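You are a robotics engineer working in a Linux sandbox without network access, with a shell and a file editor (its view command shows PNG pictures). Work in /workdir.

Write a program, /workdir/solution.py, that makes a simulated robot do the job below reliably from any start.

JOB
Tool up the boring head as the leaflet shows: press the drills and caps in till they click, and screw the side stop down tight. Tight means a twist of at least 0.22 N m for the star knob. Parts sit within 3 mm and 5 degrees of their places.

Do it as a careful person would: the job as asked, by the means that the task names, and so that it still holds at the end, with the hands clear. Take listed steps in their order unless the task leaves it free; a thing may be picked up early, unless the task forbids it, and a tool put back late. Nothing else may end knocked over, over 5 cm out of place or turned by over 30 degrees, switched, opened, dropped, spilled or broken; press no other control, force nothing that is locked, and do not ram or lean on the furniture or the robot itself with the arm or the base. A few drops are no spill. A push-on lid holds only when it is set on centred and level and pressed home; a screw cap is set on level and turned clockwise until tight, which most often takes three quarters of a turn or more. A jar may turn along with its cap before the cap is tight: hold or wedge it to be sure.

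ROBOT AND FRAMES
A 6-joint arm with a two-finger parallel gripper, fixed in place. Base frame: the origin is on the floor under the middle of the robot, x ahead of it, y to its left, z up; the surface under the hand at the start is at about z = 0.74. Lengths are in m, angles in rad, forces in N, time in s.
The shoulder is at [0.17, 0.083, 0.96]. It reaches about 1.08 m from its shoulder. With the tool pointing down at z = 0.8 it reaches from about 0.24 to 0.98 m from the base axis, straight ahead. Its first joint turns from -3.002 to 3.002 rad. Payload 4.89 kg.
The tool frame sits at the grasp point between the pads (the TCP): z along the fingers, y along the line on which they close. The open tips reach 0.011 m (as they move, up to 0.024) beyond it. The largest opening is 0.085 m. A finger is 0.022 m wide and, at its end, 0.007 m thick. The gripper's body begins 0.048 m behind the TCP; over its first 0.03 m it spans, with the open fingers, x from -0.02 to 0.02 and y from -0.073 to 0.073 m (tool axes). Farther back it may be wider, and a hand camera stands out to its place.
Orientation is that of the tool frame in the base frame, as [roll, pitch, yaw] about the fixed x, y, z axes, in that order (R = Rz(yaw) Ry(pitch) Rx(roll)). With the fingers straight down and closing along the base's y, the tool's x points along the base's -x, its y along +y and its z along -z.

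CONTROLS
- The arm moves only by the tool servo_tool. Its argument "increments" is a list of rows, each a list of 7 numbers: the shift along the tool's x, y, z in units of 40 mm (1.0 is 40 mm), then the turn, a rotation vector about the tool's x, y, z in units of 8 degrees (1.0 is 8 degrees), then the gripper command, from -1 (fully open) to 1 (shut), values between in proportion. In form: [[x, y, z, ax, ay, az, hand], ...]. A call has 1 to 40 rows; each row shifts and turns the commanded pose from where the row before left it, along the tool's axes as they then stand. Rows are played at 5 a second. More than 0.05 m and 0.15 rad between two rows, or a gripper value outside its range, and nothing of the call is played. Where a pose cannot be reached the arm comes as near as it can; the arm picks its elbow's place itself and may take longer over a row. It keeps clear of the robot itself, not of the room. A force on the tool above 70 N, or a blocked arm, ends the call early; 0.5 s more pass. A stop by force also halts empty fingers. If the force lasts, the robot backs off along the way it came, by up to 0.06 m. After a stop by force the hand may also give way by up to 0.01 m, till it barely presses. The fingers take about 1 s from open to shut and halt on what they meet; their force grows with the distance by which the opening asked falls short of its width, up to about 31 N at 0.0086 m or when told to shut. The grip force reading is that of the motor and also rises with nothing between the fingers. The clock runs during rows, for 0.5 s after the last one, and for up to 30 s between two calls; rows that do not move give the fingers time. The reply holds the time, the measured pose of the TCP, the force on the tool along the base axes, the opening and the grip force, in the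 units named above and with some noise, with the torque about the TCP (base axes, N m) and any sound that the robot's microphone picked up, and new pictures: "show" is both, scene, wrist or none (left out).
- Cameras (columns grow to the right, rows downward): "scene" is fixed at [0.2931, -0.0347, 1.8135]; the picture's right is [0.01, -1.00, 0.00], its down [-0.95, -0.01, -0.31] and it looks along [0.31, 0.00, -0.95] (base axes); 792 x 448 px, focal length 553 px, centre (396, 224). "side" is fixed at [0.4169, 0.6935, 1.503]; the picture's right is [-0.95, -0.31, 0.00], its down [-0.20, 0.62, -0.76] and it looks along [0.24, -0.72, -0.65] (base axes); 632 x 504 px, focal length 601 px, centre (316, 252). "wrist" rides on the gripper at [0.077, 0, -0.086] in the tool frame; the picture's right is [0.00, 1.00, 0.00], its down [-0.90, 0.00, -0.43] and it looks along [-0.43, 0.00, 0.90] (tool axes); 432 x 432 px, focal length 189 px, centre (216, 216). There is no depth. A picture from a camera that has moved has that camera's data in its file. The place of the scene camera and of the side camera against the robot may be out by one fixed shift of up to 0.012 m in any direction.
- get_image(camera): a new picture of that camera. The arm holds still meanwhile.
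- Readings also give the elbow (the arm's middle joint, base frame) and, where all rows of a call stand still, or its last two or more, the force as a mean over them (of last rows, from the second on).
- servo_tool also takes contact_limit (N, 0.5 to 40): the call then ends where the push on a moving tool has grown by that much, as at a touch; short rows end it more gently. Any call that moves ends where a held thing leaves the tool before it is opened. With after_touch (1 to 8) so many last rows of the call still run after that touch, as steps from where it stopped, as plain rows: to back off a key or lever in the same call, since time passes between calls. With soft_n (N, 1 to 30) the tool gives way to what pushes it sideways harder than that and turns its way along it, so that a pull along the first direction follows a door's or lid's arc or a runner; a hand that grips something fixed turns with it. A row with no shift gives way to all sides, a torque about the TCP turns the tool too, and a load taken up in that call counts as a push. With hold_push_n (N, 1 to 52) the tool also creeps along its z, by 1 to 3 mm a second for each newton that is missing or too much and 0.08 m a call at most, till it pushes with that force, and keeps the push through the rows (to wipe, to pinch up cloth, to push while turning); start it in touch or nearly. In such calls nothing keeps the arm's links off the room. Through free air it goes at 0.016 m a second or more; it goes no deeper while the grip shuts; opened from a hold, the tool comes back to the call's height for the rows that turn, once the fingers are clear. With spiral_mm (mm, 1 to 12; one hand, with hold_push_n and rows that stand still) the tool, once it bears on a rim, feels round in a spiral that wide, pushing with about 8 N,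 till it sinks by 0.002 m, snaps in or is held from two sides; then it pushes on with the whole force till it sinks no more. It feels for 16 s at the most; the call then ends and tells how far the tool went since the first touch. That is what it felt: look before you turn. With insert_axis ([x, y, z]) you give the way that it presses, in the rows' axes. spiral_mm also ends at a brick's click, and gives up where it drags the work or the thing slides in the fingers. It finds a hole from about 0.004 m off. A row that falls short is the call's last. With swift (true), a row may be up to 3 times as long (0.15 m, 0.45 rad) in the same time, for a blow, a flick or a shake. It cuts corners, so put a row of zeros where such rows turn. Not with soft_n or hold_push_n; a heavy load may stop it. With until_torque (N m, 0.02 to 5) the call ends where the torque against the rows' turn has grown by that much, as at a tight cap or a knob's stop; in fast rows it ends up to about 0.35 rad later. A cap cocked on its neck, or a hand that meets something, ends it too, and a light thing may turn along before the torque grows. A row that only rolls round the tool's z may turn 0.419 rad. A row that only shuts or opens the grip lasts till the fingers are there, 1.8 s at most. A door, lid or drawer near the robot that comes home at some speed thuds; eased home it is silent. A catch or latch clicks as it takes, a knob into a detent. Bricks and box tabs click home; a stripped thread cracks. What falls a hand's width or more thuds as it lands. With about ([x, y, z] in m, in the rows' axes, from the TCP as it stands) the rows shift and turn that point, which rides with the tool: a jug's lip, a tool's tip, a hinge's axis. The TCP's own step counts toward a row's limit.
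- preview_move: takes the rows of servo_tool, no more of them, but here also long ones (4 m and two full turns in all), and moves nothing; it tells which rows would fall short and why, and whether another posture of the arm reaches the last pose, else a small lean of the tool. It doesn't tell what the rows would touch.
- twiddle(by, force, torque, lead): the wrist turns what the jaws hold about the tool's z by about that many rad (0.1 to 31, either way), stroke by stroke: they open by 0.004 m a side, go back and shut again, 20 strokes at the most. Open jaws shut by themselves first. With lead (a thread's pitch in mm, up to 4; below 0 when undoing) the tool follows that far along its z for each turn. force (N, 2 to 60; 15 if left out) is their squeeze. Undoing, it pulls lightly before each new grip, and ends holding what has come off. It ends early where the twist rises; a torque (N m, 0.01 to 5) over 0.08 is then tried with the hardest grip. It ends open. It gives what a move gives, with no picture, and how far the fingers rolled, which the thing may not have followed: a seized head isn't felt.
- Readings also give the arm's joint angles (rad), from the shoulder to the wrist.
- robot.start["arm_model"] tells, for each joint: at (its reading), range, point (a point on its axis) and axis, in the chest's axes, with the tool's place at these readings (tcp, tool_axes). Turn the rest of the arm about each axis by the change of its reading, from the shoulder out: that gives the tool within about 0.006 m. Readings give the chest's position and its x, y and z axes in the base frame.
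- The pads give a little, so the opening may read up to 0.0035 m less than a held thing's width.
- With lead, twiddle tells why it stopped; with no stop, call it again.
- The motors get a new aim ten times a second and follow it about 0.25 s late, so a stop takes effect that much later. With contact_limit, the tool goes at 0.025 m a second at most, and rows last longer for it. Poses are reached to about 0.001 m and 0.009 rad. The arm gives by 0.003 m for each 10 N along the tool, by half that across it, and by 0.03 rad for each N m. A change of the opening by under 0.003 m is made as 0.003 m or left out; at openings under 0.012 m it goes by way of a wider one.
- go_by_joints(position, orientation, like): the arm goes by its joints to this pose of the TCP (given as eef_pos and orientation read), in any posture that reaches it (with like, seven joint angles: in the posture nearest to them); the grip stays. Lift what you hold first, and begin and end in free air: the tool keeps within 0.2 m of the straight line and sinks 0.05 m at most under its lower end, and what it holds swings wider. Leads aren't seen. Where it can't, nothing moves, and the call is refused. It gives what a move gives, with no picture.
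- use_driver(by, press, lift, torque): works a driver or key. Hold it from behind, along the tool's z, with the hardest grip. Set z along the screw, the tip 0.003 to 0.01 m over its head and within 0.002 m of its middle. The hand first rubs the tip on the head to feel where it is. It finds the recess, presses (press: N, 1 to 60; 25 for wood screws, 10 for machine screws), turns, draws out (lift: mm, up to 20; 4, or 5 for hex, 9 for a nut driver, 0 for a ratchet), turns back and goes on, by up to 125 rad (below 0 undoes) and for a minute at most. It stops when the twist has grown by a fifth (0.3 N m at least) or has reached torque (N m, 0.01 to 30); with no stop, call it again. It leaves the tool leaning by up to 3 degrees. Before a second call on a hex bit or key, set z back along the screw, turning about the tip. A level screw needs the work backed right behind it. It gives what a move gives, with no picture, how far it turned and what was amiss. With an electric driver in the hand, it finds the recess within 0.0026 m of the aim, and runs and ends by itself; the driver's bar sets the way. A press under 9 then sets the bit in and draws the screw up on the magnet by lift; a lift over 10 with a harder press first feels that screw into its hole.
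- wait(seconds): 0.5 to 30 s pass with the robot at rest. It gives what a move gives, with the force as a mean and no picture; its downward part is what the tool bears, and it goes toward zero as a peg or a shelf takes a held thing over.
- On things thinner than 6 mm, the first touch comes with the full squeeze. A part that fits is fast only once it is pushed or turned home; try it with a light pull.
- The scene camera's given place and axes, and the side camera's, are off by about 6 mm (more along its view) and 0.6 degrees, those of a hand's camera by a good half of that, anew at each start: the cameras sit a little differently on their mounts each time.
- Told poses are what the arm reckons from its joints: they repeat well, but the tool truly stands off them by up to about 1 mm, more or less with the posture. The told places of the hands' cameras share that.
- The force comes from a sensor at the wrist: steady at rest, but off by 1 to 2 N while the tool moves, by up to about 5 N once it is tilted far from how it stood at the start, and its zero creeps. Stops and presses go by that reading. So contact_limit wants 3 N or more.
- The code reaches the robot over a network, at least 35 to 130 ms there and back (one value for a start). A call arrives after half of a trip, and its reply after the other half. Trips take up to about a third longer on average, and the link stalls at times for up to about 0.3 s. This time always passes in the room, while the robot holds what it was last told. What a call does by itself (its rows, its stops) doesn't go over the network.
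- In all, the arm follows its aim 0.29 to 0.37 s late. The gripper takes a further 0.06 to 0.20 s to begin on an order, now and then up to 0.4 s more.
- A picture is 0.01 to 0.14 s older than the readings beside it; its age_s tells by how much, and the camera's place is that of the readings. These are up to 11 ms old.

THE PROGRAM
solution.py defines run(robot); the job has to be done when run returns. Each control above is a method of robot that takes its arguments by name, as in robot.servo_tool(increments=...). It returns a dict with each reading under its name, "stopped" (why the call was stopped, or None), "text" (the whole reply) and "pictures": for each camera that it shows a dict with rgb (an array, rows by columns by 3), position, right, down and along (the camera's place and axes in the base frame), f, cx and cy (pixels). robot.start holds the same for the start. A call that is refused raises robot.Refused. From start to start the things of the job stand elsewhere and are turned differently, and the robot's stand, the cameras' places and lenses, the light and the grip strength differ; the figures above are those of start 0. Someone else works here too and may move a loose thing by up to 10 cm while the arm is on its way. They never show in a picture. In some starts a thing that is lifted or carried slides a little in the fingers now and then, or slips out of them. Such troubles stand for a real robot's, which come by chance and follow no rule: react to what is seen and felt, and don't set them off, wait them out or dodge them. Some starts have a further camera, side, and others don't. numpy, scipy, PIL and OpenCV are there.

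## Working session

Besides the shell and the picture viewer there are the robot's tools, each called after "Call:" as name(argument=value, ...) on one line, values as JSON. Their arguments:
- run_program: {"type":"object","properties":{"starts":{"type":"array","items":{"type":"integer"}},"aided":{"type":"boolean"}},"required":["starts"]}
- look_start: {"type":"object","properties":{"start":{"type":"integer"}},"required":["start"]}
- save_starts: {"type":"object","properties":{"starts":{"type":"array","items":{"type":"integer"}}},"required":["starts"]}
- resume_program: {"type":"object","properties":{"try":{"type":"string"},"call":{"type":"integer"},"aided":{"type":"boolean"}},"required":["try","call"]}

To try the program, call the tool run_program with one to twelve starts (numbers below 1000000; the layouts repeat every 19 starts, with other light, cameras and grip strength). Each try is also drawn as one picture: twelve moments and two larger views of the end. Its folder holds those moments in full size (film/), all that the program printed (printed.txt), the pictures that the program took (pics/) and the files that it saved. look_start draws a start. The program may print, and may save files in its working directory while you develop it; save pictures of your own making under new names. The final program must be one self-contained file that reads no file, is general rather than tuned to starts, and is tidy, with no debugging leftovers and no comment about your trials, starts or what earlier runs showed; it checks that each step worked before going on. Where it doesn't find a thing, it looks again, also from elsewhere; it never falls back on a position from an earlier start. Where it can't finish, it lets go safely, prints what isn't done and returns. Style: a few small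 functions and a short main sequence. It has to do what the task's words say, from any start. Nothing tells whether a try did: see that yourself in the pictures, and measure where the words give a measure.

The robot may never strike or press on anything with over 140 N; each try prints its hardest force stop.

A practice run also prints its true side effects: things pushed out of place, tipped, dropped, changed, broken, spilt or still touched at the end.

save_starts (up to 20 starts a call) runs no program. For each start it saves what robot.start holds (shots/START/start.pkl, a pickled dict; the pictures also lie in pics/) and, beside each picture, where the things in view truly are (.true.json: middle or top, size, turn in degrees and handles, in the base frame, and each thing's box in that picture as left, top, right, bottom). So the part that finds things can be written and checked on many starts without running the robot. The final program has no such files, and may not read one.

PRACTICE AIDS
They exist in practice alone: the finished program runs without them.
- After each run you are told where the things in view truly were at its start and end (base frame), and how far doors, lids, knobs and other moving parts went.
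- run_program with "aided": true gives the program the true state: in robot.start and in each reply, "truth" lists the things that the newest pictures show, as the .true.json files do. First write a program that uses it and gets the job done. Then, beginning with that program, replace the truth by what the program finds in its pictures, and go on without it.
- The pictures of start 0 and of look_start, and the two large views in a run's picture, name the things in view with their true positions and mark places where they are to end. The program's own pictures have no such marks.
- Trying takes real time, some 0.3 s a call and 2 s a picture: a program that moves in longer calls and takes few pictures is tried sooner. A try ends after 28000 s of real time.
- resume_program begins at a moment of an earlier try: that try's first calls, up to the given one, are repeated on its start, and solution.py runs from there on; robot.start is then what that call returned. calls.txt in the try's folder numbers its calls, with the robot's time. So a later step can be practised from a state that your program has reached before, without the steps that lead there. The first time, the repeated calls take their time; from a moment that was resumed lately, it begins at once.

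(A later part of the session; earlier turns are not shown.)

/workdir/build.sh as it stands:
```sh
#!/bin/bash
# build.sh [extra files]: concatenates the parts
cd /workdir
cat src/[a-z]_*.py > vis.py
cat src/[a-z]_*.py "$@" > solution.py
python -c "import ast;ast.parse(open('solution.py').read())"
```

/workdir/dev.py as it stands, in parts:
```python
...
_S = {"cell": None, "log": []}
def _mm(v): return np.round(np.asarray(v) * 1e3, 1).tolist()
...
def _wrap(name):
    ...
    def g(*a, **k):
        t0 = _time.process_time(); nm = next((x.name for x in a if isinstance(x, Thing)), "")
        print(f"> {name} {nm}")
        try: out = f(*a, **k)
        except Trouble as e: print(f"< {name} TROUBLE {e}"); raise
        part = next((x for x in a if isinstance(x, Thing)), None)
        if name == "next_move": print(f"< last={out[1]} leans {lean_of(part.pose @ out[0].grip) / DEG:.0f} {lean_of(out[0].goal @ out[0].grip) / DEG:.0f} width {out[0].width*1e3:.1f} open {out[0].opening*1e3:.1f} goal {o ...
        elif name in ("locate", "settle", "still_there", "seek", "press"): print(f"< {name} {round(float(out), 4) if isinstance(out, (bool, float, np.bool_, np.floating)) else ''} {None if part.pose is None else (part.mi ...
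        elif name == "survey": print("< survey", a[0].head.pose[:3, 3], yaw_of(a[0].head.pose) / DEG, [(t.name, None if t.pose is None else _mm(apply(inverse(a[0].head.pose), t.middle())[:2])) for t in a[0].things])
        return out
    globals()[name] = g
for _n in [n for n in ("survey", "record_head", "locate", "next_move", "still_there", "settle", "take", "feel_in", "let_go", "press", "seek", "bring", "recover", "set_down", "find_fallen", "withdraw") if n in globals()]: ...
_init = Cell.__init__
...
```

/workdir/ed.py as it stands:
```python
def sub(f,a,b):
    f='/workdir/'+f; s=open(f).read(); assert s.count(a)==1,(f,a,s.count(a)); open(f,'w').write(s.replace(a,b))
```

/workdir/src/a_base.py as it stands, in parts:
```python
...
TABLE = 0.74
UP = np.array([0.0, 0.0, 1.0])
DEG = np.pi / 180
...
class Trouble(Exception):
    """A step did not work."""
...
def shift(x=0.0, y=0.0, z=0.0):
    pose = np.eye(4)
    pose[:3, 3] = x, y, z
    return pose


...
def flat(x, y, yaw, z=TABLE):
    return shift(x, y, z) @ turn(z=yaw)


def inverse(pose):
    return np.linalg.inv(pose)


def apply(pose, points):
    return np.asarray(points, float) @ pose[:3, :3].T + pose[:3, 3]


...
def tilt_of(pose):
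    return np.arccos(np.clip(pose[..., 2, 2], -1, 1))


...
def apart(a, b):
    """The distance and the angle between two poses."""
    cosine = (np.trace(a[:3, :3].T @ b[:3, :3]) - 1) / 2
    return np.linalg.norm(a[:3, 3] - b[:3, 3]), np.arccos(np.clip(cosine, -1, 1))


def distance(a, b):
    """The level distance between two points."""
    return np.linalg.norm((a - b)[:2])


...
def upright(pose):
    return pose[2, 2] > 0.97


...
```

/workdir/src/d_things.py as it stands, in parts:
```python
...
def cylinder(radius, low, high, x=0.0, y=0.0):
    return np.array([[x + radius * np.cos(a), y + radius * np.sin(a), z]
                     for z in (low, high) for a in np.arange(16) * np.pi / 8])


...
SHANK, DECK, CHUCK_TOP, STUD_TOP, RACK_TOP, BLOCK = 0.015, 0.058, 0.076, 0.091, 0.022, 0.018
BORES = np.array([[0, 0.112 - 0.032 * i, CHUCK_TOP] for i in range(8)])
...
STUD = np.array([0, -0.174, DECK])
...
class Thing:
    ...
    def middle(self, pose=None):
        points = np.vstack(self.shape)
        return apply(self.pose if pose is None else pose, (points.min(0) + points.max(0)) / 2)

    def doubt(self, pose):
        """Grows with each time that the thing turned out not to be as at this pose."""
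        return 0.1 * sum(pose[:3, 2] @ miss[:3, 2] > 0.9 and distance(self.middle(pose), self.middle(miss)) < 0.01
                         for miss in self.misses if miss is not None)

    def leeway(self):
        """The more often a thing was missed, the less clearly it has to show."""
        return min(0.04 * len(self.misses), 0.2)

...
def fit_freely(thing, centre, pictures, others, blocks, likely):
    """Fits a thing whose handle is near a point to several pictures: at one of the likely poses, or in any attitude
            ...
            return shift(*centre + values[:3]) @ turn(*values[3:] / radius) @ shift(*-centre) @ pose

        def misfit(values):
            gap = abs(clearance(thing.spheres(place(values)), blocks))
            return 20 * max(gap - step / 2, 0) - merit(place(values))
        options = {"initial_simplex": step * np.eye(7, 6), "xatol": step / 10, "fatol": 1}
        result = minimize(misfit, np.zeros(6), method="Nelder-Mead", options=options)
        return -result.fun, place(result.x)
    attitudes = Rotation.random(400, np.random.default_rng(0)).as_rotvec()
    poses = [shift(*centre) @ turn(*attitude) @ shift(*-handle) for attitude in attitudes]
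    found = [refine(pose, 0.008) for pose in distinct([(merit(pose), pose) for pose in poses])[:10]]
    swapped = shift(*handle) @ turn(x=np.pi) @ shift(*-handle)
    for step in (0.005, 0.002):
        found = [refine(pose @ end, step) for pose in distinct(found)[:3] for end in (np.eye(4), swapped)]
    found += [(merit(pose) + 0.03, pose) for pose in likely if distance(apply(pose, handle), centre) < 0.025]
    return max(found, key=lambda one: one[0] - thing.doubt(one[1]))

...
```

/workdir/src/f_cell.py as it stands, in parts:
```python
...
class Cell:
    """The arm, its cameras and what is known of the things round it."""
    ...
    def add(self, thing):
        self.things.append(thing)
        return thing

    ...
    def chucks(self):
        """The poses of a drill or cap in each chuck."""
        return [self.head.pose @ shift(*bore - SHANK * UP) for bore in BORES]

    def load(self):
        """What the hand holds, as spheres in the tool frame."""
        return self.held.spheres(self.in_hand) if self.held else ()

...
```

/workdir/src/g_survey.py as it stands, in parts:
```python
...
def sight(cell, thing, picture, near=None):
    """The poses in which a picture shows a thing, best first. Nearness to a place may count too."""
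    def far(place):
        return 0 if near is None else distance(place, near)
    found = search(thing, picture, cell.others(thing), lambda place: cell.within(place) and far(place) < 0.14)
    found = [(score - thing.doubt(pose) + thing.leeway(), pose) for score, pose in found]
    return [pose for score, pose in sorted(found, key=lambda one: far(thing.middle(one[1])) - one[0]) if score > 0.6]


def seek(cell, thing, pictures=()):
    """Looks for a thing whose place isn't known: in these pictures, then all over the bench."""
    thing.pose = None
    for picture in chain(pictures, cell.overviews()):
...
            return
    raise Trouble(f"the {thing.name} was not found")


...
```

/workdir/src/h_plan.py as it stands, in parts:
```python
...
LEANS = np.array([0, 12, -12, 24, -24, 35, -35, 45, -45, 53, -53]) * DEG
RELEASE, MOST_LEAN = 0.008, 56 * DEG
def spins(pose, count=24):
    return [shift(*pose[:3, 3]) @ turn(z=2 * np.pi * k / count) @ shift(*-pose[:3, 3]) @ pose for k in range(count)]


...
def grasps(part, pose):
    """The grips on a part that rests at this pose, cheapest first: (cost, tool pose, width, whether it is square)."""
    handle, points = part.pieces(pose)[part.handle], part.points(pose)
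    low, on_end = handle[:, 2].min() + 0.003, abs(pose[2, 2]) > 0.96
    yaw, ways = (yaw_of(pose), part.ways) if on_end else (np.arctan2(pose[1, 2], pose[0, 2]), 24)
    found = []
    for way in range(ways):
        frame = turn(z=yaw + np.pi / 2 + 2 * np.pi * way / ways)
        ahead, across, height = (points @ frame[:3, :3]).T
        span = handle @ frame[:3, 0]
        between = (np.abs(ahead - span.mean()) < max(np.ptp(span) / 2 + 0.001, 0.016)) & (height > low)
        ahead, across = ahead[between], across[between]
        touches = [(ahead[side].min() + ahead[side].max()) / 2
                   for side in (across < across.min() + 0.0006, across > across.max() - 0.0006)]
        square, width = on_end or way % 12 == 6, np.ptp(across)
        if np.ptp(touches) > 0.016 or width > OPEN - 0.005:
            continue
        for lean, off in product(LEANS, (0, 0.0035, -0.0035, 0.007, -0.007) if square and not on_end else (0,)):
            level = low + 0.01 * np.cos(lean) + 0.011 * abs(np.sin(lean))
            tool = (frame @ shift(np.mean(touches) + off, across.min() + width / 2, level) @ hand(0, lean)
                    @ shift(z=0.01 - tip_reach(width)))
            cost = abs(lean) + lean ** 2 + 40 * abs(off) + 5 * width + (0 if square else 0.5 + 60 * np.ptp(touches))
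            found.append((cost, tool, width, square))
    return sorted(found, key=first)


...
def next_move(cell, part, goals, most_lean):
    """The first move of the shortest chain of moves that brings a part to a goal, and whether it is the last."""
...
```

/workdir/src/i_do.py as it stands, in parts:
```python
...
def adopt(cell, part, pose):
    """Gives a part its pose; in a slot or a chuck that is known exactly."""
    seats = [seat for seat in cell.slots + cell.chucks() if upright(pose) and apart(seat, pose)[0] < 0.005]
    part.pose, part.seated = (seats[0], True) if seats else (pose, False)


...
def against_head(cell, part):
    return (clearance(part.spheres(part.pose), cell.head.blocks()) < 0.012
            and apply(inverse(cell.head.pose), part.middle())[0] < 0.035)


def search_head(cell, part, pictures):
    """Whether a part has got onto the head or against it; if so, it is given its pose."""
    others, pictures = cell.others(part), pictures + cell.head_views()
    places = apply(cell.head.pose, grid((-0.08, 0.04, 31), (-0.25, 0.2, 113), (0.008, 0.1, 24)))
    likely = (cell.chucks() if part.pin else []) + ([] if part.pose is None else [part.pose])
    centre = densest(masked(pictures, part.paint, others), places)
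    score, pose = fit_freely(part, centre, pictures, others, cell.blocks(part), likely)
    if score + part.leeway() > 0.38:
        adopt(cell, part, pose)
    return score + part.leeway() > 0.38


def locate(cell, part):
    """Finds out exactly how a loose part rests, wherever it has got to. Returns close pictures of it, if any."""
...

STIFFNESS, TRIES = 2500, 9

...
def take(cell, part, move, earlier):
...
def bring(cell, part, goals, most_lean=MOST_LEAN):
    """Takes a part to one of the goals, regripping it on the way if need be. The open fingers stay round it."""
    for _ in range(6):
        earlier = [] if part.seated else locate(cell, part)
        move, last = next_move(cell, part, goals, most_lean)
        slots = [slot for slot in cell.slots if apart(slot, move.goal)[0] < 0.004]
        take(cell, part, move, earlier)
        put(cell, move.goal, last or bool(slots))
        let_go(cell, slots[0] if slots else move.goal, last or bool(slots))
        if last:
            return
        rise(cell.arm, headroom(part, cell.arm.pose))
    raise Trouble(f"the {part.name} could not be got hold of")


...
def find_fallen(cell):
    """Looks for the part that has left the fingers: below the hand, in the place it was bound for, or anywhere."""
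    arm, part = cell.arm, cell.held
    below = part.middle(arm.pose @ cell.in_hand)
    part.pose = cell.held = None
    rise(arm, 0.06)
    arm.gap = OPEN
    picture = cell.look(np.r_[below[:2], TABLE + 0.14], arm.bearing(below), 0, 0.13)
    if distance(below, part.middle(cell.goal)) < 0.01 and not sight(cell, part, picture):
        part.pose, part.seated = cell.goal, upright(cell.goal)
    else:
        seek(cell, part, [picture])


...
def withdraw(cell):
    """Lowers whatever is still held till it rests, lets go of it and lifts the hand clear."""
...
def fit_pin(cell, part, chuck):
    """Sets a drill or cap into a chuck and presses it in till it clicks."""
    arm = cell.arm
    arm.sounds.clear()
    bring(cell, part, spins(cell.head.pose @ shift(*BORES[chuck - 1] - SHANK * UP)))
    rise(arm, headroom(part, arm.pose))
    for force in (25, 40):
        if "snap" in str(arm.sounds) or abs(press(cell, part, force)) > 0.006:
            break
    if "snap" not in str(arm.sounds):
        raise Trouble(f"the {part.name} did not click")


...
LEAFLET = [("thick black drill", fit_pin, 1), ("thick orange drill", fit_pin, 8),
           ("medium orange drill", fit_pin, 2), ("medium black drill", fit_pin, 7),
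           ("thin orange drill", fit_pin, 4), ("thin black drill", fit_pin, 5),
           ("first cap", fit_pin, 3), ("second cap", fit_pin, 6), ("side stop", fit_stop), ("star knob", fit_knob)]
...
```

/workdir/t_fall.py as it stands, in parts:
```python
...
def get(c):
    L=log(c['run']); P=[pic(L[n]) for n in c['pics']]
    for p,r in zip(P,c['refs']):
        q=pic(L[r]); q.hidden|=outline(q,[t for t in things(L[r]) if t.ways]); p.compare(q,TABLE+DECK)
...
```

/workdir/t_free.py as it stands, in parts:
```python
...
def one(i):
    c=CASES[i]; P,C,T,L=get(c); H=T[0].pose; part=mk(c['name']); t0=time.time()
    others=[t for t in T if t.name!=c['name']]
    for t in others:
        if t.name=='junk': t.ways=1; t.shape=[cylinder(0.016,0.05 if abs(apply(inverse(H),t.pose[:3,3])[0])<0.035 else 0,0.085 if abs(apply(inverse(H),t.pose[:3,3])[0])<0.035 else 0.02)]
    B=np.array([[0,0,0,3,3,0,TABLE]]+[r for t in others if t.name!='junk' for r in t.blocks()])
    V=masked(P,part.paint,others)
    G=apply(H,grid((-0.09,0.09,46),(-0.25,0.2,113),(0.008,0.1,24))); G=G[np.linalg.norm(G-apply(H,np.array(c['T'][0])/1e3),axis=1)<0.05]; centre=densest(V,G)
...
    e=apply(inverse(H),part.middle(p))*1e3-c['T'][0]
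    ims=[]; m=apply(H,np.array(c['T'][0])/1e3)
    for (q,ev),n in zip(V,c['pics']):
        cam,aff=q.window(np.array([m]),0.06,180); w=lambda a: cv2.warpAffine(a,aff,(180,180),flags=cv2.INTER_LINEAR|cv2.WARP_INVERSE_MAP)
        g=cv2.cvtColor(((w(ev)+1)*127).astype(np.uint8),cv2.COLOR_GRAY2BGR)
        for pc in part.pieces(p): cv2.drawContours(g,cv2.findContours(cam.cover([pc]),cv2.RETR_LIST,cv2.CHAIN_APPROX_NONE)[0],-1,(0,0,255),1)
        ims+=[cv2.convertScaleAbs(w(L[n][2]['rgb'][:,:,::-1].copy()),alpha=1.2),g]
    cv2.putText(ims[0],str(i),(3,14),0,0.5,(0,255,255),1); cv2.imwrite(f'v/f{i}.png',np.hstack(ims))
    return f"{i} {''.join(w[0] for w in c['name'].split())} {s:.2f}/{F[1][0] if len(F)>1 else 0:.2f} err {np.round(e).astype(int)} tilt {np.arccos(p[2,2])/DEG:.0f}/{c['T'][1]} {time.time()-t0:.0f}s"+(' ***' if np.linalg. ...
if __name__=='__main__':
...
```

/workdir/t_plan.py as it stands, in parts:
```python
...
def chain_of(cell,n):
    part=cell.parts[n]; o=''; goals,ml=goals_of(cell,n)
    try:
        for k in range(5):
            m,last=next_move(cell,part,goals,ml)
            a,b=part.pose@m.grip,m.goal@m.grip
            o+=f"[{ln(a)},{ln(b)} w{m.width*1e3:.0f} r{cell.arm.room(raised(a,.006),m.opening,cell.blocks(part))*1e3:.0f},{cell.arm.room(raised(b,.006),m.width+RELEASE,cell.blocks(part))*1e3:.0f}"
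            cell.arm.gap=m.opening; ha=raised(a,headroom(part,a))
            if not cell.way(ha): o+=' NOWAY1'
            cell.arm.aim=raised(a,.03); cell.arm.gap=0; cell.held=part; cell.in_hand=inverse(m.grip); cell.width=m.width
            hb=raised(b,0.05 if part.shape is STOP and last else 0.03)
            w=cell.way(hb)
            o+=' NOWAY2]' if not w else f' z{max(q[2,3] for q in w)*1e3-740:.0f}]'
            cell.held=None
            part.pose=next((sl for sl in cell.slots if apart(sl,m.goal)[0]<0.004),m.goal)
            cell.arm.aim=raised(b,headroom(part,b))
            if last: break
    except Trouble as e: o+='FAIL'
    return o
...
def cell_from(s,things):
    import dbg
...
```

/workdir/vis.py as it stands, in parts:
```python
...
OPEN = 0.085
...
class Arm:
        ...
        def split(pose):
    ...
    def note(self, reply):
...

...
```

```bash
cd /workdir && python - <<'E'
from ed import sub
sub('src/g_survey.py','''    found = [(score - thing.doubt(pose) + thing.leeway(), pose) for score, pose in found]
    return [pose for score, pose in sorted(found, key=lambda one: far(thing.middle(one[1])) - one[0]) if score > 0.6]''','''    found = [(far(thing.middle(pose)) + thing.doubt(pose) - score, pose)
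             for score, pose in found if score + thing.leeway() > 0.6]
    return [pose for _, pose in sorted(found, key=first)]''')
sub('src/g_survey.py','''        for thing.pose in sight(cell, thing, picture):
            return
''','''        for pose in sight(cell, thing, picture):
            if thing.doubt(pose) < 0.25:
                thing.pose = pose
                return
''')
sub('src/i_do.py','''    likely = (cell.chucks() if part.pin else []) + ([] if part.pose is None else [part.pose])
''','''    likely = cell.chucks() + [pose for pose in (part.pose, cell.goal) if pose is not None]
''')
sub('src/i_do.py','''        earlier = [] if part.seated else locate(cell, part)
        move, last = next_move(cell, part, goals, most_lean)
        slots = [slot for slot in cell.slots if apart(slot, move.goal)[0] < 0.004]
        take(cell, part, move, earlier)
''','''        earlier = [] if part.seated and not against_head(cell, part) else locate(cell, part)
        try:
            move, last = next_move(cell, part, goals, most_lean)
            take(cell, part, move, earlier)
        except Trouble:
            part.misses.append(part.pose)
            raise
        part.misses.clear()
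        slots = [slot for slot in cell.slots if apart(slot, move.goal)[0] < 0.004]
''')
sub('src/i_do.py','''    if distance(below, part.middle(cell.goal)) < 0.01 and not sight(cell, part, picture):
        part.pose, part.seated = cell.goal, upright(cell.goal)
    else:
        seek(cell, part, [picture])
''','''    found = sight(cell, part, picture)
    if found:
        part.pose = found[0]
    elif distance(below, part.middle(cell.goal)) < 0.01:
        adopt(cell, part, cell.goal)
''')
sub('src/i_do.py','''"""Looks for the part that has left the fingers: below the hand, in the place it was bound for, or anywhere."""''','''"""Looks down from above for the part that has left the fingers; unseen, it may be in the hole below them."""''')
sub('src/i_do.py','''    arm.sounds.clear()
    bring(cell, part, spins(cell.head.pose @ shift(*BORES[chuck - 1] - SHANK * UP)))
''','''    arm.sounds.clear()
    bring(cell, part, spins(cell.chucks()[chuck - 1]))
''')
sub('src/i_do.py','STIFFNESS, TRIES = 2500, 9','STIFFNESS, TRIES = 2500, 12')
sub('dev.py','"record_head", "locate"','"record_head", "search_head", "locate"')
sub('dev.py','("locate", "settle", "still_there", "seek", "press")','("locate", "settle", "still_there", "seek", "press", "search_head")')
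E
cat > stress2.py <<'E'

# ================= stress (practice only): one drop per part, just before its place; real recovery =================
_done = set()
_travel = Cell.travel
_rng = None
def _travel2(self, goal):
    global _rng
    if self.held and self.held.name not in _done and abs(apply(inverse(self.head.pose), self.goal[:3, 3])[0]) < 0.003 and self.goal[2, 3] > 0.79:
        if _rng is None: _rng = np.random.default_rng(int(abs(self.head.pose[:2, 3].sum()) * 1e7) % 100000)
        _done.add(self.held.name); arm = self.arm
        back = _rng.uniform(0.0, 0.03); dx = self.head.pose[:3, 0]
        _travel(self, shift(*-(back + 0.06) * dx) @ goal)
        rows = []; aim = arm.aim
        for i in range(1, 5):
            pose = shift(*-max(back + 0.06 - 0.02 * i, 0) * dx) @ goal
            step, aim = inverse(aim) @ pose, pose
            rows.append(np.r_[step[:3, 3] / 0.04, 0, 0, 0, 1 if i < 3 else 1 - 2 * (self.width + 0.008) / OPEN].tolist())
        arm.note(self.robot.servo_tool(increments=rows)); arm.aim = arm.pose
        _S["dropped"] = True
        raise Trouble(f"DROP {back * 1e3:.0f}")
    return _travel(self, goal)
Cell.travel = _travel2
TRIES = 7
def _true(cell, name):
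    for l in _S["log"][:-40:-1]:
        T = [t for t in l[9] or [] if t["name"] == name or name[-3:] == t["name"][-3:] == "cap"]
        T = [t for t in T if all(o.pose is None or o.name == name or distance(o.middle(), t["centre"]) > 0.02 for o in cell.parts.values() if o.name[-3:] == "cap")]
        if T or l[0] < _S.get("since", 0): return T[:1] if l[0] >= _S.get("since", 0) else []
    return []
_persist = persist
def persist(cell, step, *a):
    try: return _persist(cell, step, *a)
    except Trouble as e:
        if step is survey: raise
        T = _true(cell, a[0].name)
        print("LOST", a[0].name, [(np.round(_mm(apply(inverse(cell.head.pose), t["centre"]))).tolist(), t["tilt"]) for t in T]); a[0].pose = None; withdraw(cell)
        if T and T[0]["centre"][2] > TABLE: cell.add(Thing("junk", [cylinder(0.025, 0, T[0]["centre"][2] - TABLE + (0.012 if 60 < T[0]["tilt"] < 120 else 0.04))], None, flat(*T[0]["centre"][:2], 0), 1)).seated = True
_recover = recover
def recover(cell):
    if _S.pop("dropped", None):
        _S["since"] = cell.robot.n; name = cell.held.name; find_fallen(cell)
        print(" FELL", name, [(np.round(_mm(apply(inverse(cell.head.pose), t["centre"]))).tolist(), t["tilt"]) for t in _true(cell, name)])
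    else: _recover(cell)
_seek = seek
def seek(cell, thing, pictures=()):
    if thing.name in _done and len(thing.misses) > 2 and not [t for t in _true(cell, thing.name) if t["centre"][2] > TABLE]: raise Trouble("gone")
    _seek(cell, thing, pictures)
_S["tail"] = 1
E
./build.sh dev.py stress2.py; export OMP_NUM_THREADS=1; python - <<'E'
import re
s=open('/workdir/t_free.py').read()
s=s.replace("F=fit_freely(part,centre,P+C[:int(sys.argv[1])],others,B,[H@shift(*b-SHANK*UP) for b in BORES] if part.pin else []); s,p=F[0]","s,p=fit_freely(part,centre,P+C[:int(sys.argv[1])],others,B,[H@shift(*b-SHANK*UP) for b in BORES])").replace("/{F[1][0] if len(F)>1 else 0:.2f}","")
open('/workdir/t_free.py','w').write(s)
E
python t_free.py 2 | awk '{printf "%s | ", $0}' | sed 's/  */ /g; s/ [0-9]*s / /g'
```

```text
0 tbd 0.80 err [ 1 0 -1] tilt 0/0 | 1 mbd 0.21 err [-12 10 -1] tilt 90/89 *** | 2 sc 0.82 err [ 1 -1 0] tilt 0/0 | 3 ss 0.87 err [2 0 1] tilt 0/0 | 4 tod 0.67 err [ 1 0 -1] tilt 1/0 | 5 mod 0.65 err [0 2 1] tilt 1/0 | 6 mbd 0.93 err [2 2 0] tilt 91/90 | 7 fc 0.88 err [1 0 1] tilt 91/90 | 8 tod 1.00 err [ 0 -1 1] tilt 93/93 | 9 fc 0.88 err [0 1 2] tilt 90/90 | 10 ss 0.90 err [0 1 1] tilt 0/0 | 11 mod 0.90 err [2 0 1] tilt 92/90 | 12 mbd 0.35 err [0 0 3] tilt 90/90 | 13 tbd 0.49 err [0 1 1] tilt 18/19 | 14 tbd 0.42 err [0 0 1] tilt 90/90 | 15 fc 0.73 err [0 0 1] tilt 179/180 | 16 sc 0.46 err [-1 -2 0] tilt 0/0 | 17 tbd 0.93 err [ 2 -1 0] tilt 94/93 | 18 mbd 0.67 err [ 1 0 -1] tilt 1/0 | 19 tod 0.97 err [2 0 0] tilt 90/90 | 20 sc 0.71 err [1 0 1] tilt 90/90 | 21 sk 0.66 err [ 3 -1 1] tilt 69/69 | 22 mod 0.61 err [-1 0 1] tilt 90/90 | 23 tod 0.46 err [0 0 0] tilt 90/90 | 24 fc 0.66 err [-1 0 0] tilt 1/0 | 25 sc 0.67 err [0 1 0] tilt 90/91 | 26 ss 0.86 err [0 0 0] tilt 166/164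 | 27 tod 1.09 err [0 1 1] tilt 93/93 | 28 mbd 0.97 err [ 2 1 -1] tilt 91/90 | 29 fc 0.55 err [1 0 1] tilt 1/0 | 30 sc 0.89 err [1 0 1] tilt 90/90 | 
```

```bash
cd /workdir && python - <<'E'
from ed import sub
sub('src/d_things.py','Rotation.random(400, np.random.default_rng(0))','Rotation.random(400, np.random.default_rng(len(thing.misses)))')
sub('t_free.py','''    cv2.putText(ims[0]''','''    pickle.dump((c['run'],c['name'],p,[(t.name,t.pose) for t in T if t.name!='junk' and t.name!=c['name']]),open(f'v/p{i}.pkl','wb'))
    cv2.putText(ims[0]''')
sub('t_plan.py','''            cell.held=None
''','''            cell.held=None; cell.arm.gap=m.width+RELEASE
''')
E
./build.sh dev.py stress2.py; export OMP_NUM_THREADS=1; python t_free.py 2 >/dev/null; cat > t_grip.py <<'E'
from t_plan import *
from multiprocessing import Pool
import re
def one(i):
    run,name,p,T=pickle.load(open(f'v/p{i}.pkl','rb')); cell=cell_from(int(run.split('start')[1])%19,T+[(name,p)]); H=cell.head.pose
    for n,step,*w in LEAFLET:
        if n==name: break
        t=cell.parts.get(n) or cell.add(__import__('dbg').mk(n)); t.pose=H@shift(*BORES[w[0]-1]-SHANK*UP) if w else H@shift(*STUD)
    for n,*_ in LEAFLET[:6]:
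        if n not in cell.parts and n!=name: pass
    part=cell.parts[name]; t0=time.time(); m=np.round(apply(inverse(H),part.middle())*1e3); tl=tilt_of(p)/DEG
    return f"{i} {name} {m} {tl:.0f}: {chain_of(cell,name)} {time.time()-t0:.0f}s"
if __name__=='__main__':
    with Pool(2) as p: print('\n'.join(p.map(one,[int(a) for a in sys.argv[1:]] or range(31),1)))
E
python t_grip.py
```

```text
0 thick black drill [  0. 112. 100.] 0: [0,0 w19 r10,9 z133] 0s
1 medium black drill [-30. -85.  67.] 90: [0,0 w19 r8,9 z114][-53,37 w19 r9,7 z129] 11s
2 second cap [-61. -46.  16.] 0: [0,0 w20 r9,10 z177] 0s
3 side stop [ -67. -169.   15.] 0: [35,35 w46 r13,4 z134] 0s
4 thick orange drill [ -54. -111.   38.] 1: [0,-1 w19 r9,9 z133] 0s
5 medium orange drill [-24.  81.  96.] 1: [0,-1 w19 r7,9 z135] 0s
6 medium black drill [ -77. -143.    8.] 91: [53,-38 w19 r5,11 z138] 0s
7 first cap [-66.  49.   9.] 91: [45,-46 w20 r11,8 z78][0,0 w20 r10,8 z135] 1s
8 thick orange drill [-65. -38.   8.] 93: [12,12 w79 r5,15 z63][45,-48 w19 r12,8 z132] 5s
9 first cap [-70.  45.  10.] 90: [45,-45 w20 r12,8 z89][0,0 w20 r10,8 z135] 2s
10 side stop [ -77. -180.   13.] 0: [35,35 w46 r9,4 z137] 0s
11 medium orange drill [-67. 121.   9.] 92: [0,0 w78 r3,14 z62][45,-47 w19 r11,8 z132] 5s
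12 medium black drill [-12. -93.  68.] 90: [0,-31 w19 r5,7 z132][-53,37 w19 r11,7 z131] 3s
13 thin black drill [-15. -15.  95.] 18: [0,18 w19 r5,6 z129] 0s
14 thin black drill [-10. -30.  67.] 90: [0,0 w19 r6,10 z115][-35,55 w19 r11,3 z134] 5s
15 first cap [-79. -61.  16.] 179: [45,-45 w20 r11,9 z59][45,-45 w20 r17,8 z78][0,0 w20 r10,8 z134] 9s
16 second cap [-24. -50.  73.] 0: [0,0 w20 r4,7 z134] 0s
17 thick black drill [-50. 163.   8.] 94: [-24,-39 w19 r5,7 z75][-45,48 w19 r17,7 z132] 2s
18 medium black drill [-47. -79.  37.] 1: FAIL 5s
19 thin orange drill [-70. -22.   8.] 90: [-53,-53 w28 r3,11 z57][-45,45 w19 r11,8 z133] 5s
20 second cap [-66. -83.   9.] 90: [45,-45 w20 r11,8 z78][0,0 w20 r10,10 z149] 3s
21 star knob [   4. -235.   13.] 69: [53,-16 w38 r2,29 z76][0,0 w36 r26,14 z154] 1s
22 medium orange drill [-12.  96.  67.] 90: [-53,43 w78 r11,8 z117][-45,45 w19 r16,7 z132] 3s
23 thin orange drill [-10.   0.  68.] 90: [0,-18 w19 r4,10 z115][-35,55 w19 r16,7 z130] 3s
24 first cap [-32.  49.  73.] 1: [0,1 w20 r11,10 z200] 0s
25 second cap [ -6. -42.  85.] 90: [0,0 w32 r7,11 z197][-35,55 w20 r11,8 z77][0,0 w20 r10,8 z134] 10s
26 side stop [ -62. -212.   11.] 166: [0,0 w51 r13,12 z55][35,-42 w47 r14,21 z68][-45,45 w44 r12,9 z90][0,0 w44 r13,10 z134] 3s
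27 thick orange drill [-73.  98.  10.] 93: [0,0 w19 r8,10 z58][-45,48 w19 r11,8 z131] 4s
28 medium black drill [ -73. -154.    8.] 91: [-53,38 w19 r5,12 z196] 0s
29 first cap [-23.  49.  75.] 1: [0,1 w20 r8,7 z134] 0s
30 second cap [-80. -23.  10.] 90: [45,-45 w20 r11,8 z78][0,0 w20 r10,8 z134] 2s
```

```bash
cd /workdir && python - <<'E'
from ed import sub
sub('src/h_plan.py','''        for lean, off in product(LEANS, (0, 0.0035, -0.0035, 0.007, -0.007) if square and not on_end else (0,)):''','''        offsets = (0, 0.0035, -0.0035, 0.007, -0.007)[:1 if not square else 3 if on_end else 5]
        for lean, off in product(LEANS, offsets):''')
sub('src/h_plan.py','''            cost = abs(lean) + lean ** 2 + 40 * abs(off) + 5 * width + (0 if square else 0.5 + 60 * np.ptp(touches))
''','''            cost = abs(lean) + lean ** 2 + (200 if on_end else 40) * abs(off) + 5 * width
            cost += 0 if square else 0.5 + 60 * np.ptp(touches)
''')
E
./build.sh dev.py stress2.py; export OMP_NUM_THREADS=1; python t_grip.py 18 22 15 26
```

```text
18 medium black drill [-47. -79.  37.] 1: [0,-1 w19 r5,9 z134] 0s
22 medium orange drill [-12.  96.  67.] 90: [-53,43 w78 r11,8 z117][-45,45 w19 r16,7 z132] 4s
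15 first cap [-79. -61.  16.] 179: [45,-45 w20 r11,9 z59][45,-45 w20 r17,8 z78][0,0 w20 r10,8 z134] 12s
26 side stop [ -62. -212.   11.] 166: [0,0 w51 r13,12 z55][35,-42 w47 r14,21 z68][-45,45 w44 r12,9 z90][0,0 w44 r13,10 z134] 3s
```

Call:
run_program(starts=[50,51,52,53,54,55,56,57], aided=true)

```text
start 50: the program ran to its end; ended at 1784 s after 688 calls; force stops 0; side effects: bh tool6 on the floor; picture: runs/022_start50/film.png
truly, at the start (base frame, m): side stop middle [0.614, 0.448, 0.754], turned 95.0 degrees; thick black drill middle [0.85, 0.394, 0.786], turned -90.0 degrees; medium orange drill middle [0.85, -0.152, 0.786], turned -90.0 degrees; blanking cap middle [0.935, 0.38, 0.75], turned 42.0 degrees; thin orange drill middle [0.85, 0.352, 0.786], turned -90.0 degrees; thin black drill middle [0.85, -0.236, 0.786], turned -90.0 degrees; blanking cap middle [0.741, 0.021, 0.75], turned 127.0 degrees; medium black drill middle [0.85, 0.478, 0.786], turned -90.0 degrees; thick orange drill middle [0.85, -0.194, 0.786], turned -90.0 degrees; star knob middle [0.716, 0.125, 0.756], turned 172.0 degrees
truly, at the end (base frame, m): 
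.

start 51: the program ran to its end; ended at 444 s after 184 calls; force stops 0; side effects: bh tool7 on the floor; picture: runs/022_start51/film.png
truly, at the start (base frame, m): side stop middle [0.584, 0.459, 0.754], turned -117.0 degrees; thick black drill middle [0.8, 0.394, 0.786], turned -90.0 degrees; medium orange drill middle [0.8, -0.152, 0.786], turned -90.0 degrees; blanking cap middle [0.874, 0.137, 0.75], turned 13.0 degrees; thin orange drill middle [0.8, 0.352, 0.786], turned -90.0 degrees; thin black drill middle [0.8, -0.236, 0.786], turned -90.0 degrees; blanking cap middle [0.865, 0.051, 0.75], turned -121.0 degrees; medium black drill middle [0.8, 0.478, 0.786], turned -90.0 degrees; thick orange drill middle [0.8, -0.194, 0.786], turned -90.0 degrees; star knob middle [0.717, 0.018, 0.756], turned 167.0 degrees
truly, at the end (base frame, m): side stop middle [0.584, 0.459, 0.754], turned -117.0 degrees; thick black drill middle [0.775, 0.24, 0.84], turned -63.0 degrees; medium orange drill middle [0.775, 0.208, 0.84], turned -31.0 degrees; blanking cap middle [0.874, 0.137, 0.75], turned 13.0 degrees; thin orange drill middle [0.8, 0.352, 0.786], turned -90.0 degrees; thin black drill middle [0.8, -0.236, 0.786], turned -90.0 degrees; blanking cap middle [0.865, 0.051, 0.75], turned -121.0 degrees; medium black drill middle [0.233, 0.505, 0.01], turned -62.0 degrees; thick orange drill middle [0.775, 0.016, 0.84], turned 169.0 degrees; star knob middle [0.687, -0.015, 0.756], turned 11.0 degrees; leaflet middle [1.034, -0.05, 0.873], turned -85.0 degrees; set-up card middle [0.937, 0.415, 0.829], turned -95.0 degrees
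e

start 52: the program ran to its end; ended at 2176 s after 808 calls; force stops 0; side effects: none; picture: runs/022_start52/film.png
truly, at the start (base frame, m): side stop middle [0.834, 0.135, 0.754], turned 170.0 degrees; thick black drill middle [0.75, 0.394, 0.786], turned -90.0 degrees; medium orange drill middle [0.75, -0.152, 0.786], turned -90.0 degrees; blanking cap middle [0.855, 0.365, 0.75], turned -39.0 degrees; thin orange drill middle [0.75, 0.352, 0.786], turned -90.0 degrees; thin black drill middle [0.75, -0.236, 0.786], turned -90.0 degrees; blanking cap middle [0.826, -0.186, 0.75], turned -14.0 degrees; medium black drill middle [0.75, 0.478, 0.786], turned -90.0 degrees; thick orange drill middle [0.75, -0.194, 0.786], turned -90.0 degrees; star knob middle [0.669, 0.142, 0.756], turned 47.0 degrees
truly, at the end (base frame, m): side stop middle [0.725, -0.039, 0.812], turned -90.0 degrees; thick black drill middle [0.725, 0.24, 0.84], turned 57.0 degrees; medium orange drill middle [0.725, 0.208, 0.84], turned -3.0 degrees; blanking cap middle [0.565, 0.006, 0.75], turned 126.0 degrees; thin orange drill middle [0.725, 0.144, 0.84], turned 59.0 degrees; thin black drill middle [0.36, 0.163, 0.75], turned -2.0 degrees; blanking cap middle [0.489, 0.175, 0.75], turned 58.0 degrees; medium black drill middle [0.725, 0.048, 0.84], turned 94.0 degrees; thick orange drill middle [0.725, 0.016, 0.84], turned 45.0 degrees; star knob middle [0.725, -0.047, 0.832], turned 7.0 degrees; leaflet middle [1.017, -0.048, 0.873], turned -90.0 degrees
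.

start 53: the program ran to its end; ended at 1653 s after 668 calls; force stops 0; side effects: bh tool4 on the floor; bh tool6 on the floor; picture: runs/022_start53/film.png
truly, at the start (base frame, m): side stop middle [0.418, 0.804, 0.754], turned -4.0 degrees; thick black drill middle [0.428, 0.632, 0.786], turned -45.0 degrees; medium orange drill middle [0.814, 0.246, 0.786], turned -45.0 degrees; blanking cap middle [0.562, 0.642, 0.75], turned 43.0 degrees; thin orange drill middle [0.458, 0.603, 0.786], turned -45.0 degrees; thin black drill middle [0.874, 0.187, 0.786], turned -45.0 degrees; blanking cap middle [0.628, 0.263, 0.75], turned 12.0 degrees; medium black drill middle [0.369, 0.692, 0.786], turned -45.0 degrees; thick orange drill middle [0.844, 0.217, 0.786], turned -45.0 degrees; star knob middle [0.584, 0.354, 0.756], turned 96.0 degrees
truly, at the end (base frame, m): side stop middle [0.717, 0.309, 0.812], turned -45.0 degrees; thick black drill middle [0.433, 0.345, 0.749], turned 14.0 degrees; medium orange drill middle [0.542, 0.483, 0.84], turned -111.0 degrees; blanking cap middle [0.633, 0.393, 0.817], turned -3.0 degrees; thin orange drill middle [0.078, 0.59, 0.01], turned -134.0 degrees; thin black drill middle [0.61, 0.415, 0.84], turned -169.0 degrees; blanking cap middle [1.468, 0.174, 0.01], turned 176.0 degrees; medium black drill middle [0.655, 0.37, 0.84], turned -78.0 degrees; thick orange drill middle [0.678, 0.347, 0.84], turned -78.0 degrees; star knob middle [0.723, 0.303, 0.832], turned 51.0 degrees; leaflet middle [0.887, 0.39, 0.873], turned -48.0 degrees
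.

start 54: the program ran to its end; ended at 427 s after 170 calls; force stops 0; side effects: bh tool7 on the floor; picture: runs/022_start54/film.png
truly, at the start (base frame, m): side stop middle [0.72, 0.3, 0.754], turned 149.0 degrees; thick black drill middle [0.9, 0.344, 0.786], turned -90.0 degrees; medium orange drill middle [0.9, -0.202, 0.786], turned -90.0 degrees; blanking cap middle [0.97, 0.085, 0.75], turned -123.0 degrees; thin orange drill middle [0.9, 0.302, 0.786], turned -90.0 degrees; thin black drill middle [0.9, -0.286, 0.786], turned -90.0 degrees; blanking cap middle [0.978, 0.004, 0.75], turned -155.0 degrees; medium black drill middle [0.9, 0.428, 0.786], turned -90.0 degrees; thick orange drill middle [0.9, -0.244, 0.786], turned -90.0 degrees; star knob middle [0.65, -0.134, 0.756], turned 113.0 degrees
truly, at the end (base frame, m): side stop middle [0.72, 0.3, 0.754], turned 149.0 degrees; thick black drill middle [0.875, 0.19, 0.84], turned -112.0 degrees; medium orange drill middle [0.86, 0.154, 0.818], turned -65.0 degrees; blanking cap middle [0.97, 0.085, 0.75], turned -123.0 degrees; thin orange drill middle [0.9, 0.302, 0.786], turned -90.0 degrees; thin black drill middle [0.9, -0.286, 0.786], turned -90.0 degrees; blanking cap middle [0.978, 0.004, 0.75], turned -155.0 degrees; medium black drill middle [0.537, 0.613, 0.01], turned 168.0 degrees; thick orange drill middle [0.875, -0.034, 0.84], turned 78.0 degrees; star knob middle [0.65, -0.134, 0.756], turned 113.0 degrees; leaflet middle [1.154, -0.146, 0.873], turned -103.0 degrees; set-up card middle [1.037, 0.331, 0.829], turned -90.0 degrees
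e

start 55: the program ran to its end; ended at 488 s after 222 calls; force stops 0; side effects: bh tool4 on the floor; picture: runs/022_start55/film.png
truly, at the start (base frame, m): side stop middle [0.739, 0.398, 0.754], turned 125.0 degrees; thick black drill middle [0.9, 0.344, 0.786], turned -90.0 degrees; medium orange drill middle [0.9, -0.202, 0.786], turned -90.0 degrees; blanking cap middle [0.967, 0.245, 0.75], turned -169.0 degrees; thin orange drill middle [0.9, 0.302, 0.786], turned -90.0 degrees; thin black drill middle [0.9, -0.286, 0.786], turned -90.0 degrees; blanking cap middle [0.77, -0.249, 0.75], turned -98.0 degrees; medium black drill middle [0.9, 0.428, 0.786], turned -90.0 degrees; thick orange drill middle [0.9, -0.244, 0.786], turned -90.0 degrees; star knob middle [0.97, -0.352, 0.756], turned -56.0 degrees
truly, at the end (base frame, m): side stop middle [0.739, 0.398, 0.754], turned 125.0 degrees; thick black drill middle [0.875, 0.19, 0.84], turned 5.0 degrees; medium orange drill middle [0.875, 0.158, 0.84], turned 56.0 degrees; blanking cap middle [0.967, 0.245, 0.75], turned -169.0 degrees; thin orange drill middle [0.13, 0.299, 0.01], turned 70.0 degrees; thin black drill middle [0.9, -0.286, 0.786], turned -90.0 degrees; blanking cap middle [0.77, -0.249, 0.75], turned -98.0 degrees; medium black drill middle [0.875, -0.002, 0.84], turned -140.0 degrees; thick orange drill middle [0.875, -0.034, 0.84], turned 43.0 degrees; star knob middle [0.97, -0.352, 0.756], turned -56.0 degrees; leaflet middle [1.16, -0.147, 0.873], turned -94.0 degrees
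e

start 56: the program ran to its end; ended at 1812 s after 720 calls; force stops 0; side effects: none; picture: runs/022_start56/film.png
truly, at the start (base frame, m): side stop middle [0.758, 0.076, 0.754], turned 8.0 degrees; thick black drill middle [0.9, 0.394, 0.786], turned -90.0 degrees; medium orange drill middle [0.9, -0.152, 0.786], turned -90.0 degrees; blanking cap middle [0.939, 0.444, 0.75], turned -115.0 degrees; thin orange drill middle [0.9, 0.352, 0.786], turned -90.0 degrees; thin black drill middle [0.9, -0.236, 0.786], turned -90.0 degrees; blanking cap middle [0.994, 0.121, 0.75], turned -11.0 degrees; medium black drill middle [0.9, 0.478, 0.786], turned -90.0 degrees; thick orange drill middle [0.9, -0.194, 0.786], turned -90.0 degrees; star knob middle [0.819, -0.04, 0.756], turned -115.0 degrees
truly, at the end (base frame, m): side stop middle [0.875, -0.039, 0.812], turned -90.0 degrees; thick black drill middle [0.875, 0.24, 0.84], turned -179.0 degrees; medium orange drill middle [0.875, 0.208, 0.84], turned 19.0 degrees; blanking cap middle [0.875, 0.08, 0.817], turned -124.0 degrees; thin orange drill middle [0.875, 0.144, 0.84], turned 80.0 degrees; thin black drill middle [0.875, 0.048, 0.84], turned 26.0 degrees; blanking cap middle [0.927, 0.084, 0.75], turned 8.0 degrees; medium black drill middle [0.875, 0.112, 0.84], turned -165.0 degrees; thick orange drill middle [0.875, 0.016, 0.84], turned 34.0 degrees; star knob middle [0.876, -0.047, 0.832], turned 29.0 degrees; leaflet middle [1.169, -0.054, 0.873], turned -82.0 degrees
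.

start 57: the program ran to its end; ended at 1571 s after 633 calls; force stops 0; side effects: none; picture: runs/022_start57/film.png
truly, at the start (base frame, m): side stop middle [0.539, -0.009, 0.754], turned -24.0 degrees; thick black drill middle [0.75, 0.244, 0.786], turned -90.0 degrees; medium orange drill middle [0.75, -0.302, 0.786], turned -90.0 degrees; blanking cap middle [0.764, 0.153, 0.75], turned 39.0 degrees; thin orange drill middle [0.75, 0.202, 0.786], turned -90.0 degrees; thin black drill middle [0.75, -0.386, 0.786], turned -90.0 degrees; blanking cap middle [0.611, -0.071, 0.75], turned 56.0 degrees; medium black drill middle [0.75, 0.328, 0.786], turned -90.0 degrees; thick orange drill middle [0.75, -0.344, 0.786], turned -90.0 degrees; star knob middle [0.574, -0.139, 0.756], turned 132.0 degrees
truly, at the end (base frame, m): side stop middle [0.725, -0.189, 0.812], turned -90.0 degrees; thick black drill middle [0.725, 0.09, 0.84], turned 101.0 degrees; medium orange drill middle [0.725, 0.058, 0.84], turned -20.0 degrees; blanking cap middle [0.725, 0.026, 0.817], turned -4.0 degrees; thin orange drill middle [0.725, -0.006, 0.84], turned 174.0 degrees; thin black drill middle [0.725, -0.038, 0.84], turned -165.0 degrees; blanking cap middle [0.725, -0.07, 0.817], turned 64.0 degrees; medium black drill middle [0.725, -0.102, 0.84], turned -178.0 degrees; thick orange drill middle [0.725, -0.134, 0.84], turned -130.0 degrees; star knob middle [0.725, -0.197, 0.832], turned 12.0 degrees; leaflet middle [0.974, -0.254, 0.873], turned -105.0 degrees
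.
```

```bash
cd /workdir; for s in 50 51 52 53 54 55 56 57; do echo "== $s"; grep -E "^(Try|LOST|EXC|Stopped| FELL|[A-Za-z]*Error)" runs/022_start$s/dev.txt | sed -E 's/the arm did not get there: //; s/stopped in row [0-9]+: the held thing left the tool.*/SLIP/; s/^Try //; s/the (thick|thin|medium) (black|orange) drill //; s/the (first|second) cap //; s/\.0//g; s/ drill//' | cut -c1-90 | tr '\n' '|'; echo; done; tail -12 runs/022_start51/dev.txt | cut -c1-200
```

```text
== 50
1: DROP 25.| FELL thick black [([-139, 20, 8], 93)]|1: DROP 17.| FELL thick orange [([-100, -20, 8], 93)]|1: DROP 2.| FELL medium orange [([-9, 97, 66], 90)]|1: DROP 7.| FELL medium black [([-145, 29, 9], 90)]|2: the fingers met something beside the medium black.|3: the fingers met something beside the medium black.|4: the fingers met something beside the medium black.|5: the fingers met something beside the medium black.|6: the fingers met something beside the medium black.|7: the fingers met something beside the medium black.|LOST medium black [([-109, 46, 9], 90)]|1: DROP 19.| FELL thin orange [([-9, -3, 67], 90)]|1: DROP 15.| FELL thin black [([-11, -3, 75], 68)]|2: is not properly in the fingers.|3: there is no way to grip the thin black.|4: there is no way to grip the thin black.|5: is not properly in the fingers.|1: DROP 18.| FELL first cap [([-460, -1414, -725], 180)]|2: is not where it was.|3: the fingers met something beside the first cap.|4: is not properly in the fingers.|5: there is no way to grip the first cap.|6: there is no way to grip the first cap.|7: there is no way to grip the first cap.|LOST first cap [([-460, -1414, -725], 180)]|1: DROP 20.| FELL second cap [([-83, -8, 9], 90)]|2: the fingers met something beside the second cap.|3: is not properly in the fingers.|4: is not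 properly in the fingers.|5: there is no way to grip the second cap.|6: the fingers met something beside the second cap.|7: is not properly in the fingers.|LOST second cap [([-152, -139, 15], 180)]|1: DROP 11.| FELL side stop []|1: DROP 9.| FELL star knob []|
== 51
1: DROP 10.| FELL thick black [([-47, 247, 7], 93)]|1: DROP 7.| FELL thick orange [([-92, -107, 7], 93)]|1: DROP 24.| FELL medium orange [([-284, 147, 8], 90)]|1: DROP 22.| FELL medium black [([-543, 378, -732], 90)]|2: gone.|EXC Traceback (most recent call last):|TypeError: 'NoneType' object is not subscriptable|
== 52
1: DROP 14.| FELL thick black [([-140, 116, 8], 93)]|1: DROP 28.| FELL thick orange [([-76, -184, 8], 93)]|1: DROP 3.| FELL medium orange [([6, 41, 85], 89)]|1: DROP 13.| FELL medium black [([-8, -97, 66], 90)]|2: there is no way to grip the medium black.|1: DROP 4.| FELL thin orange [([-8, 34, 67], 90)]|1: DROP 11.| FELL thin black [([-364, 35, 9], 90)]|2: is not where it was.|3: the fingers met something beside the thin black.|4: the fingers met something beside the thin black.|5: the fingers met something beside the thin black.|6: is not where it was.|7: could not be made out.|LOST thin black [([-364, 35, 9], 90)]|1: DROP 27.| FELL first cap [([-160, -122, 9], 90)]|2: is not where it was.|3: is not where it was.|4: is not where it was.|5: is not where it was.|6: is not where it was.|7: is not where it was.|LOST first cap [([-160, -122, 9], 90)]|1: DROP 2.| FELL second cap [([-160, -122, 9], 90)]|2: is not where it was.|3: is not where it was.|4: is not where it was.|5: is not where it was.|6: is not where it was.|7: is not where it was.|LOST second cap [([-160, -122, 9], 90)]|1: DROP 13.| FELL side stop [([-28, -169, 71], 0)]|2: there is no way to grip the side stop.|3: the side stop did not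 go in.|1: DROP 7.| FELL star knob []|
== 53
1: DROP 22.| FELL thick black [([-103, 174, 8], 93)]|1: DROP 6.| FELL thick orange [([-122, -35, 8], 93)]|1: DROP 3.| FELL medium orange [([-114, 186, 9], 90)]|1: DROP 25.| FELL medium black [([-135, -131, 9], 90)]|2: is not properly in the fingers.|1: DROP 18.| FELL thin orange [([-252, 484, -731], 90)]|2: gone.|3: there is no way to grip the thin orange.|4: gone.|5: gone.|6: gone.|7: gone.|LOST thin orange [([-252, 484, -731], 90)]|1: DROP 19.| FELL thin black [([-82, 24, 9], 90)]|1: DROP 3.| FELL first cap [([437, -793, -731], 90)]|2: is not properly in the fingers.|3: is not properly in the fingers.|4: is not properly in the fingers.|5: is not properly in the fingers.|6: gone.|7: is not properly in the fingers.|LOST first cap [([437, -793, -731], 90)]|1: DROP 19.| FELL second cap [([-228, -158, 15], 180)]|2: is not properly in the fingers.|3: is not properly in the fingers.|4: is not where it was.|1: DROP 26.| FELL side stop [([-103, -232, 13], 0)]|1: the star knob is not properly in the fingers.|2: DROP 10.| FELL star knob [([-132, -150, 15], 180)]|
== 54
1: DROP 13.| FELL thick black [([17, 187, 8], 93)]|1: DROP 18.| FELL thick orange [([-75, -46, 8], 93)]|1: DROP 20.| FELL medium orange [([-16, 77, 77], 62)]|2: there is no room to look from.|3: there is no way to grip the medium orange.|4: there is no way to grip the medium orange.|5: there is no way to grip the medium orange.|6: there is no way to grip the medium orange.|7: there is no way to grip the medium orange.|LOST medium orange [([-16, 77, 77], 62)]|1: DROP 7.| FELL medium black [([-340, 535, -731], 90)]|2: gone.|EXC Traceback (most recent call last):|TypeError: 'NoneType' object is not subscriptable|
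== 55
1: DROP 29.| FELL thick black [([-94, 76, 7], 93)]|1: DROP 17.| FELL thick orange [([-151, -121, 7], 93)]|1: DROP 8.| FELL medium orange [([-10, 66, 65], 90)]|1: DROP 3.| FELL medium black [([-15, -82, 76], 61)]|1: DROP 11.| FELL thin orange [([-747, 222, -730], 92)]|2: gone.|EXC Traceback (most recent call last):|TypeError: 'NoneType' object is not subscriptable|
== 56
1: DROP 25.| FELL thick black [([19, 183, 8], 93)]|2: SLIP|1: DROP 14.| FELL thick orange [([125, -210, 8], 93)]|2: SLIP|1: has slipped.|2: SLIP|3: SLIP|1: SLIP|1: DROP 27.| FELL thin orange [([-156, 58, 8], 90)]|1: DROP 3.| FELL thin black [([0, -79, 98], 0)]|1: there is no way to grip the first cap.|2: there is no way to grip the first cap.|3: there is no way to grip the first cap.|4: there is no way to grip the first cap.|5: SLIP|6: is not properly in the fingers.|7: SLIP|LOST first cap [([26, -405, 22], 0)]|1: is not where it was.|2: is not properly in the fingers.|3: is not properly in the fingers.|4: is not properly in the fingers.|5: DROP 1.| FELL second cap [([-75, -147, 14], 180)]|6: is not properly in the fingers.|1: DROP 20.| FELL side stop [([-151, -231, 12], 0)]|2: the side stop is not properly in the fingers.|1: SLIP|
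== 57
1: DROP 26.| FELL thick black [([148, 100, 8], 93)]|2: has slipped.|1: SLIP|2: is not properly in the fingers.|1: DROP 3.| FELL medium orange [([-122, 35, 9], 90)]|1: DROP 28.| FELL medium black [([-10, -63, 67], 89)]|2: SLIP|3: SLIP|1: DROP 2.| FELL thin orange [([-22, 16, 96], 0)]|2: has slipped.|1: DROP 10.| FELL thin black [([-126, -1, 9], 90)]|1: is not properly in the fingers.|2: DROP 13.| FELL first cap [([-33, 48, 73], 0)]|1: DROP 7.| FELL second cap []|2: is not properly in the fingers.|3: is not where it was.|4: SLIP|1: DROP 6.| FELL side stop [([-118, -141, 21], 90)]|1: DROP 5.| FELL star knob [([-279, -339, 14], 68)]|2: SLIP|
                                        ~~~~~~~~~~~~^^^^^^^^^^^^
  File "solution.py", line 1081, in against_head
    return (clearance(part.spheres(part.pose), cell.head.blocks()) < 0.012
                      ~~~~~~~~~~~~^^^^^^^^^^^
  File "solution.py", line 426, in spheres
    return np.column_stack([apply(pose, self.balls[:, :3]), self.balls[:, 3]])
                            ~~~~~^^^^^^^^^^^^^^^^^^^^^^^^^
  File "solution.py", line 49, in apply
    return np.asarray(points, float) @ pose[:3, :3].T + pose[:3, 3]
                                       ~~~~^^^^^^^^
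TypeError: 'NoneType' object is not subscriptable
```

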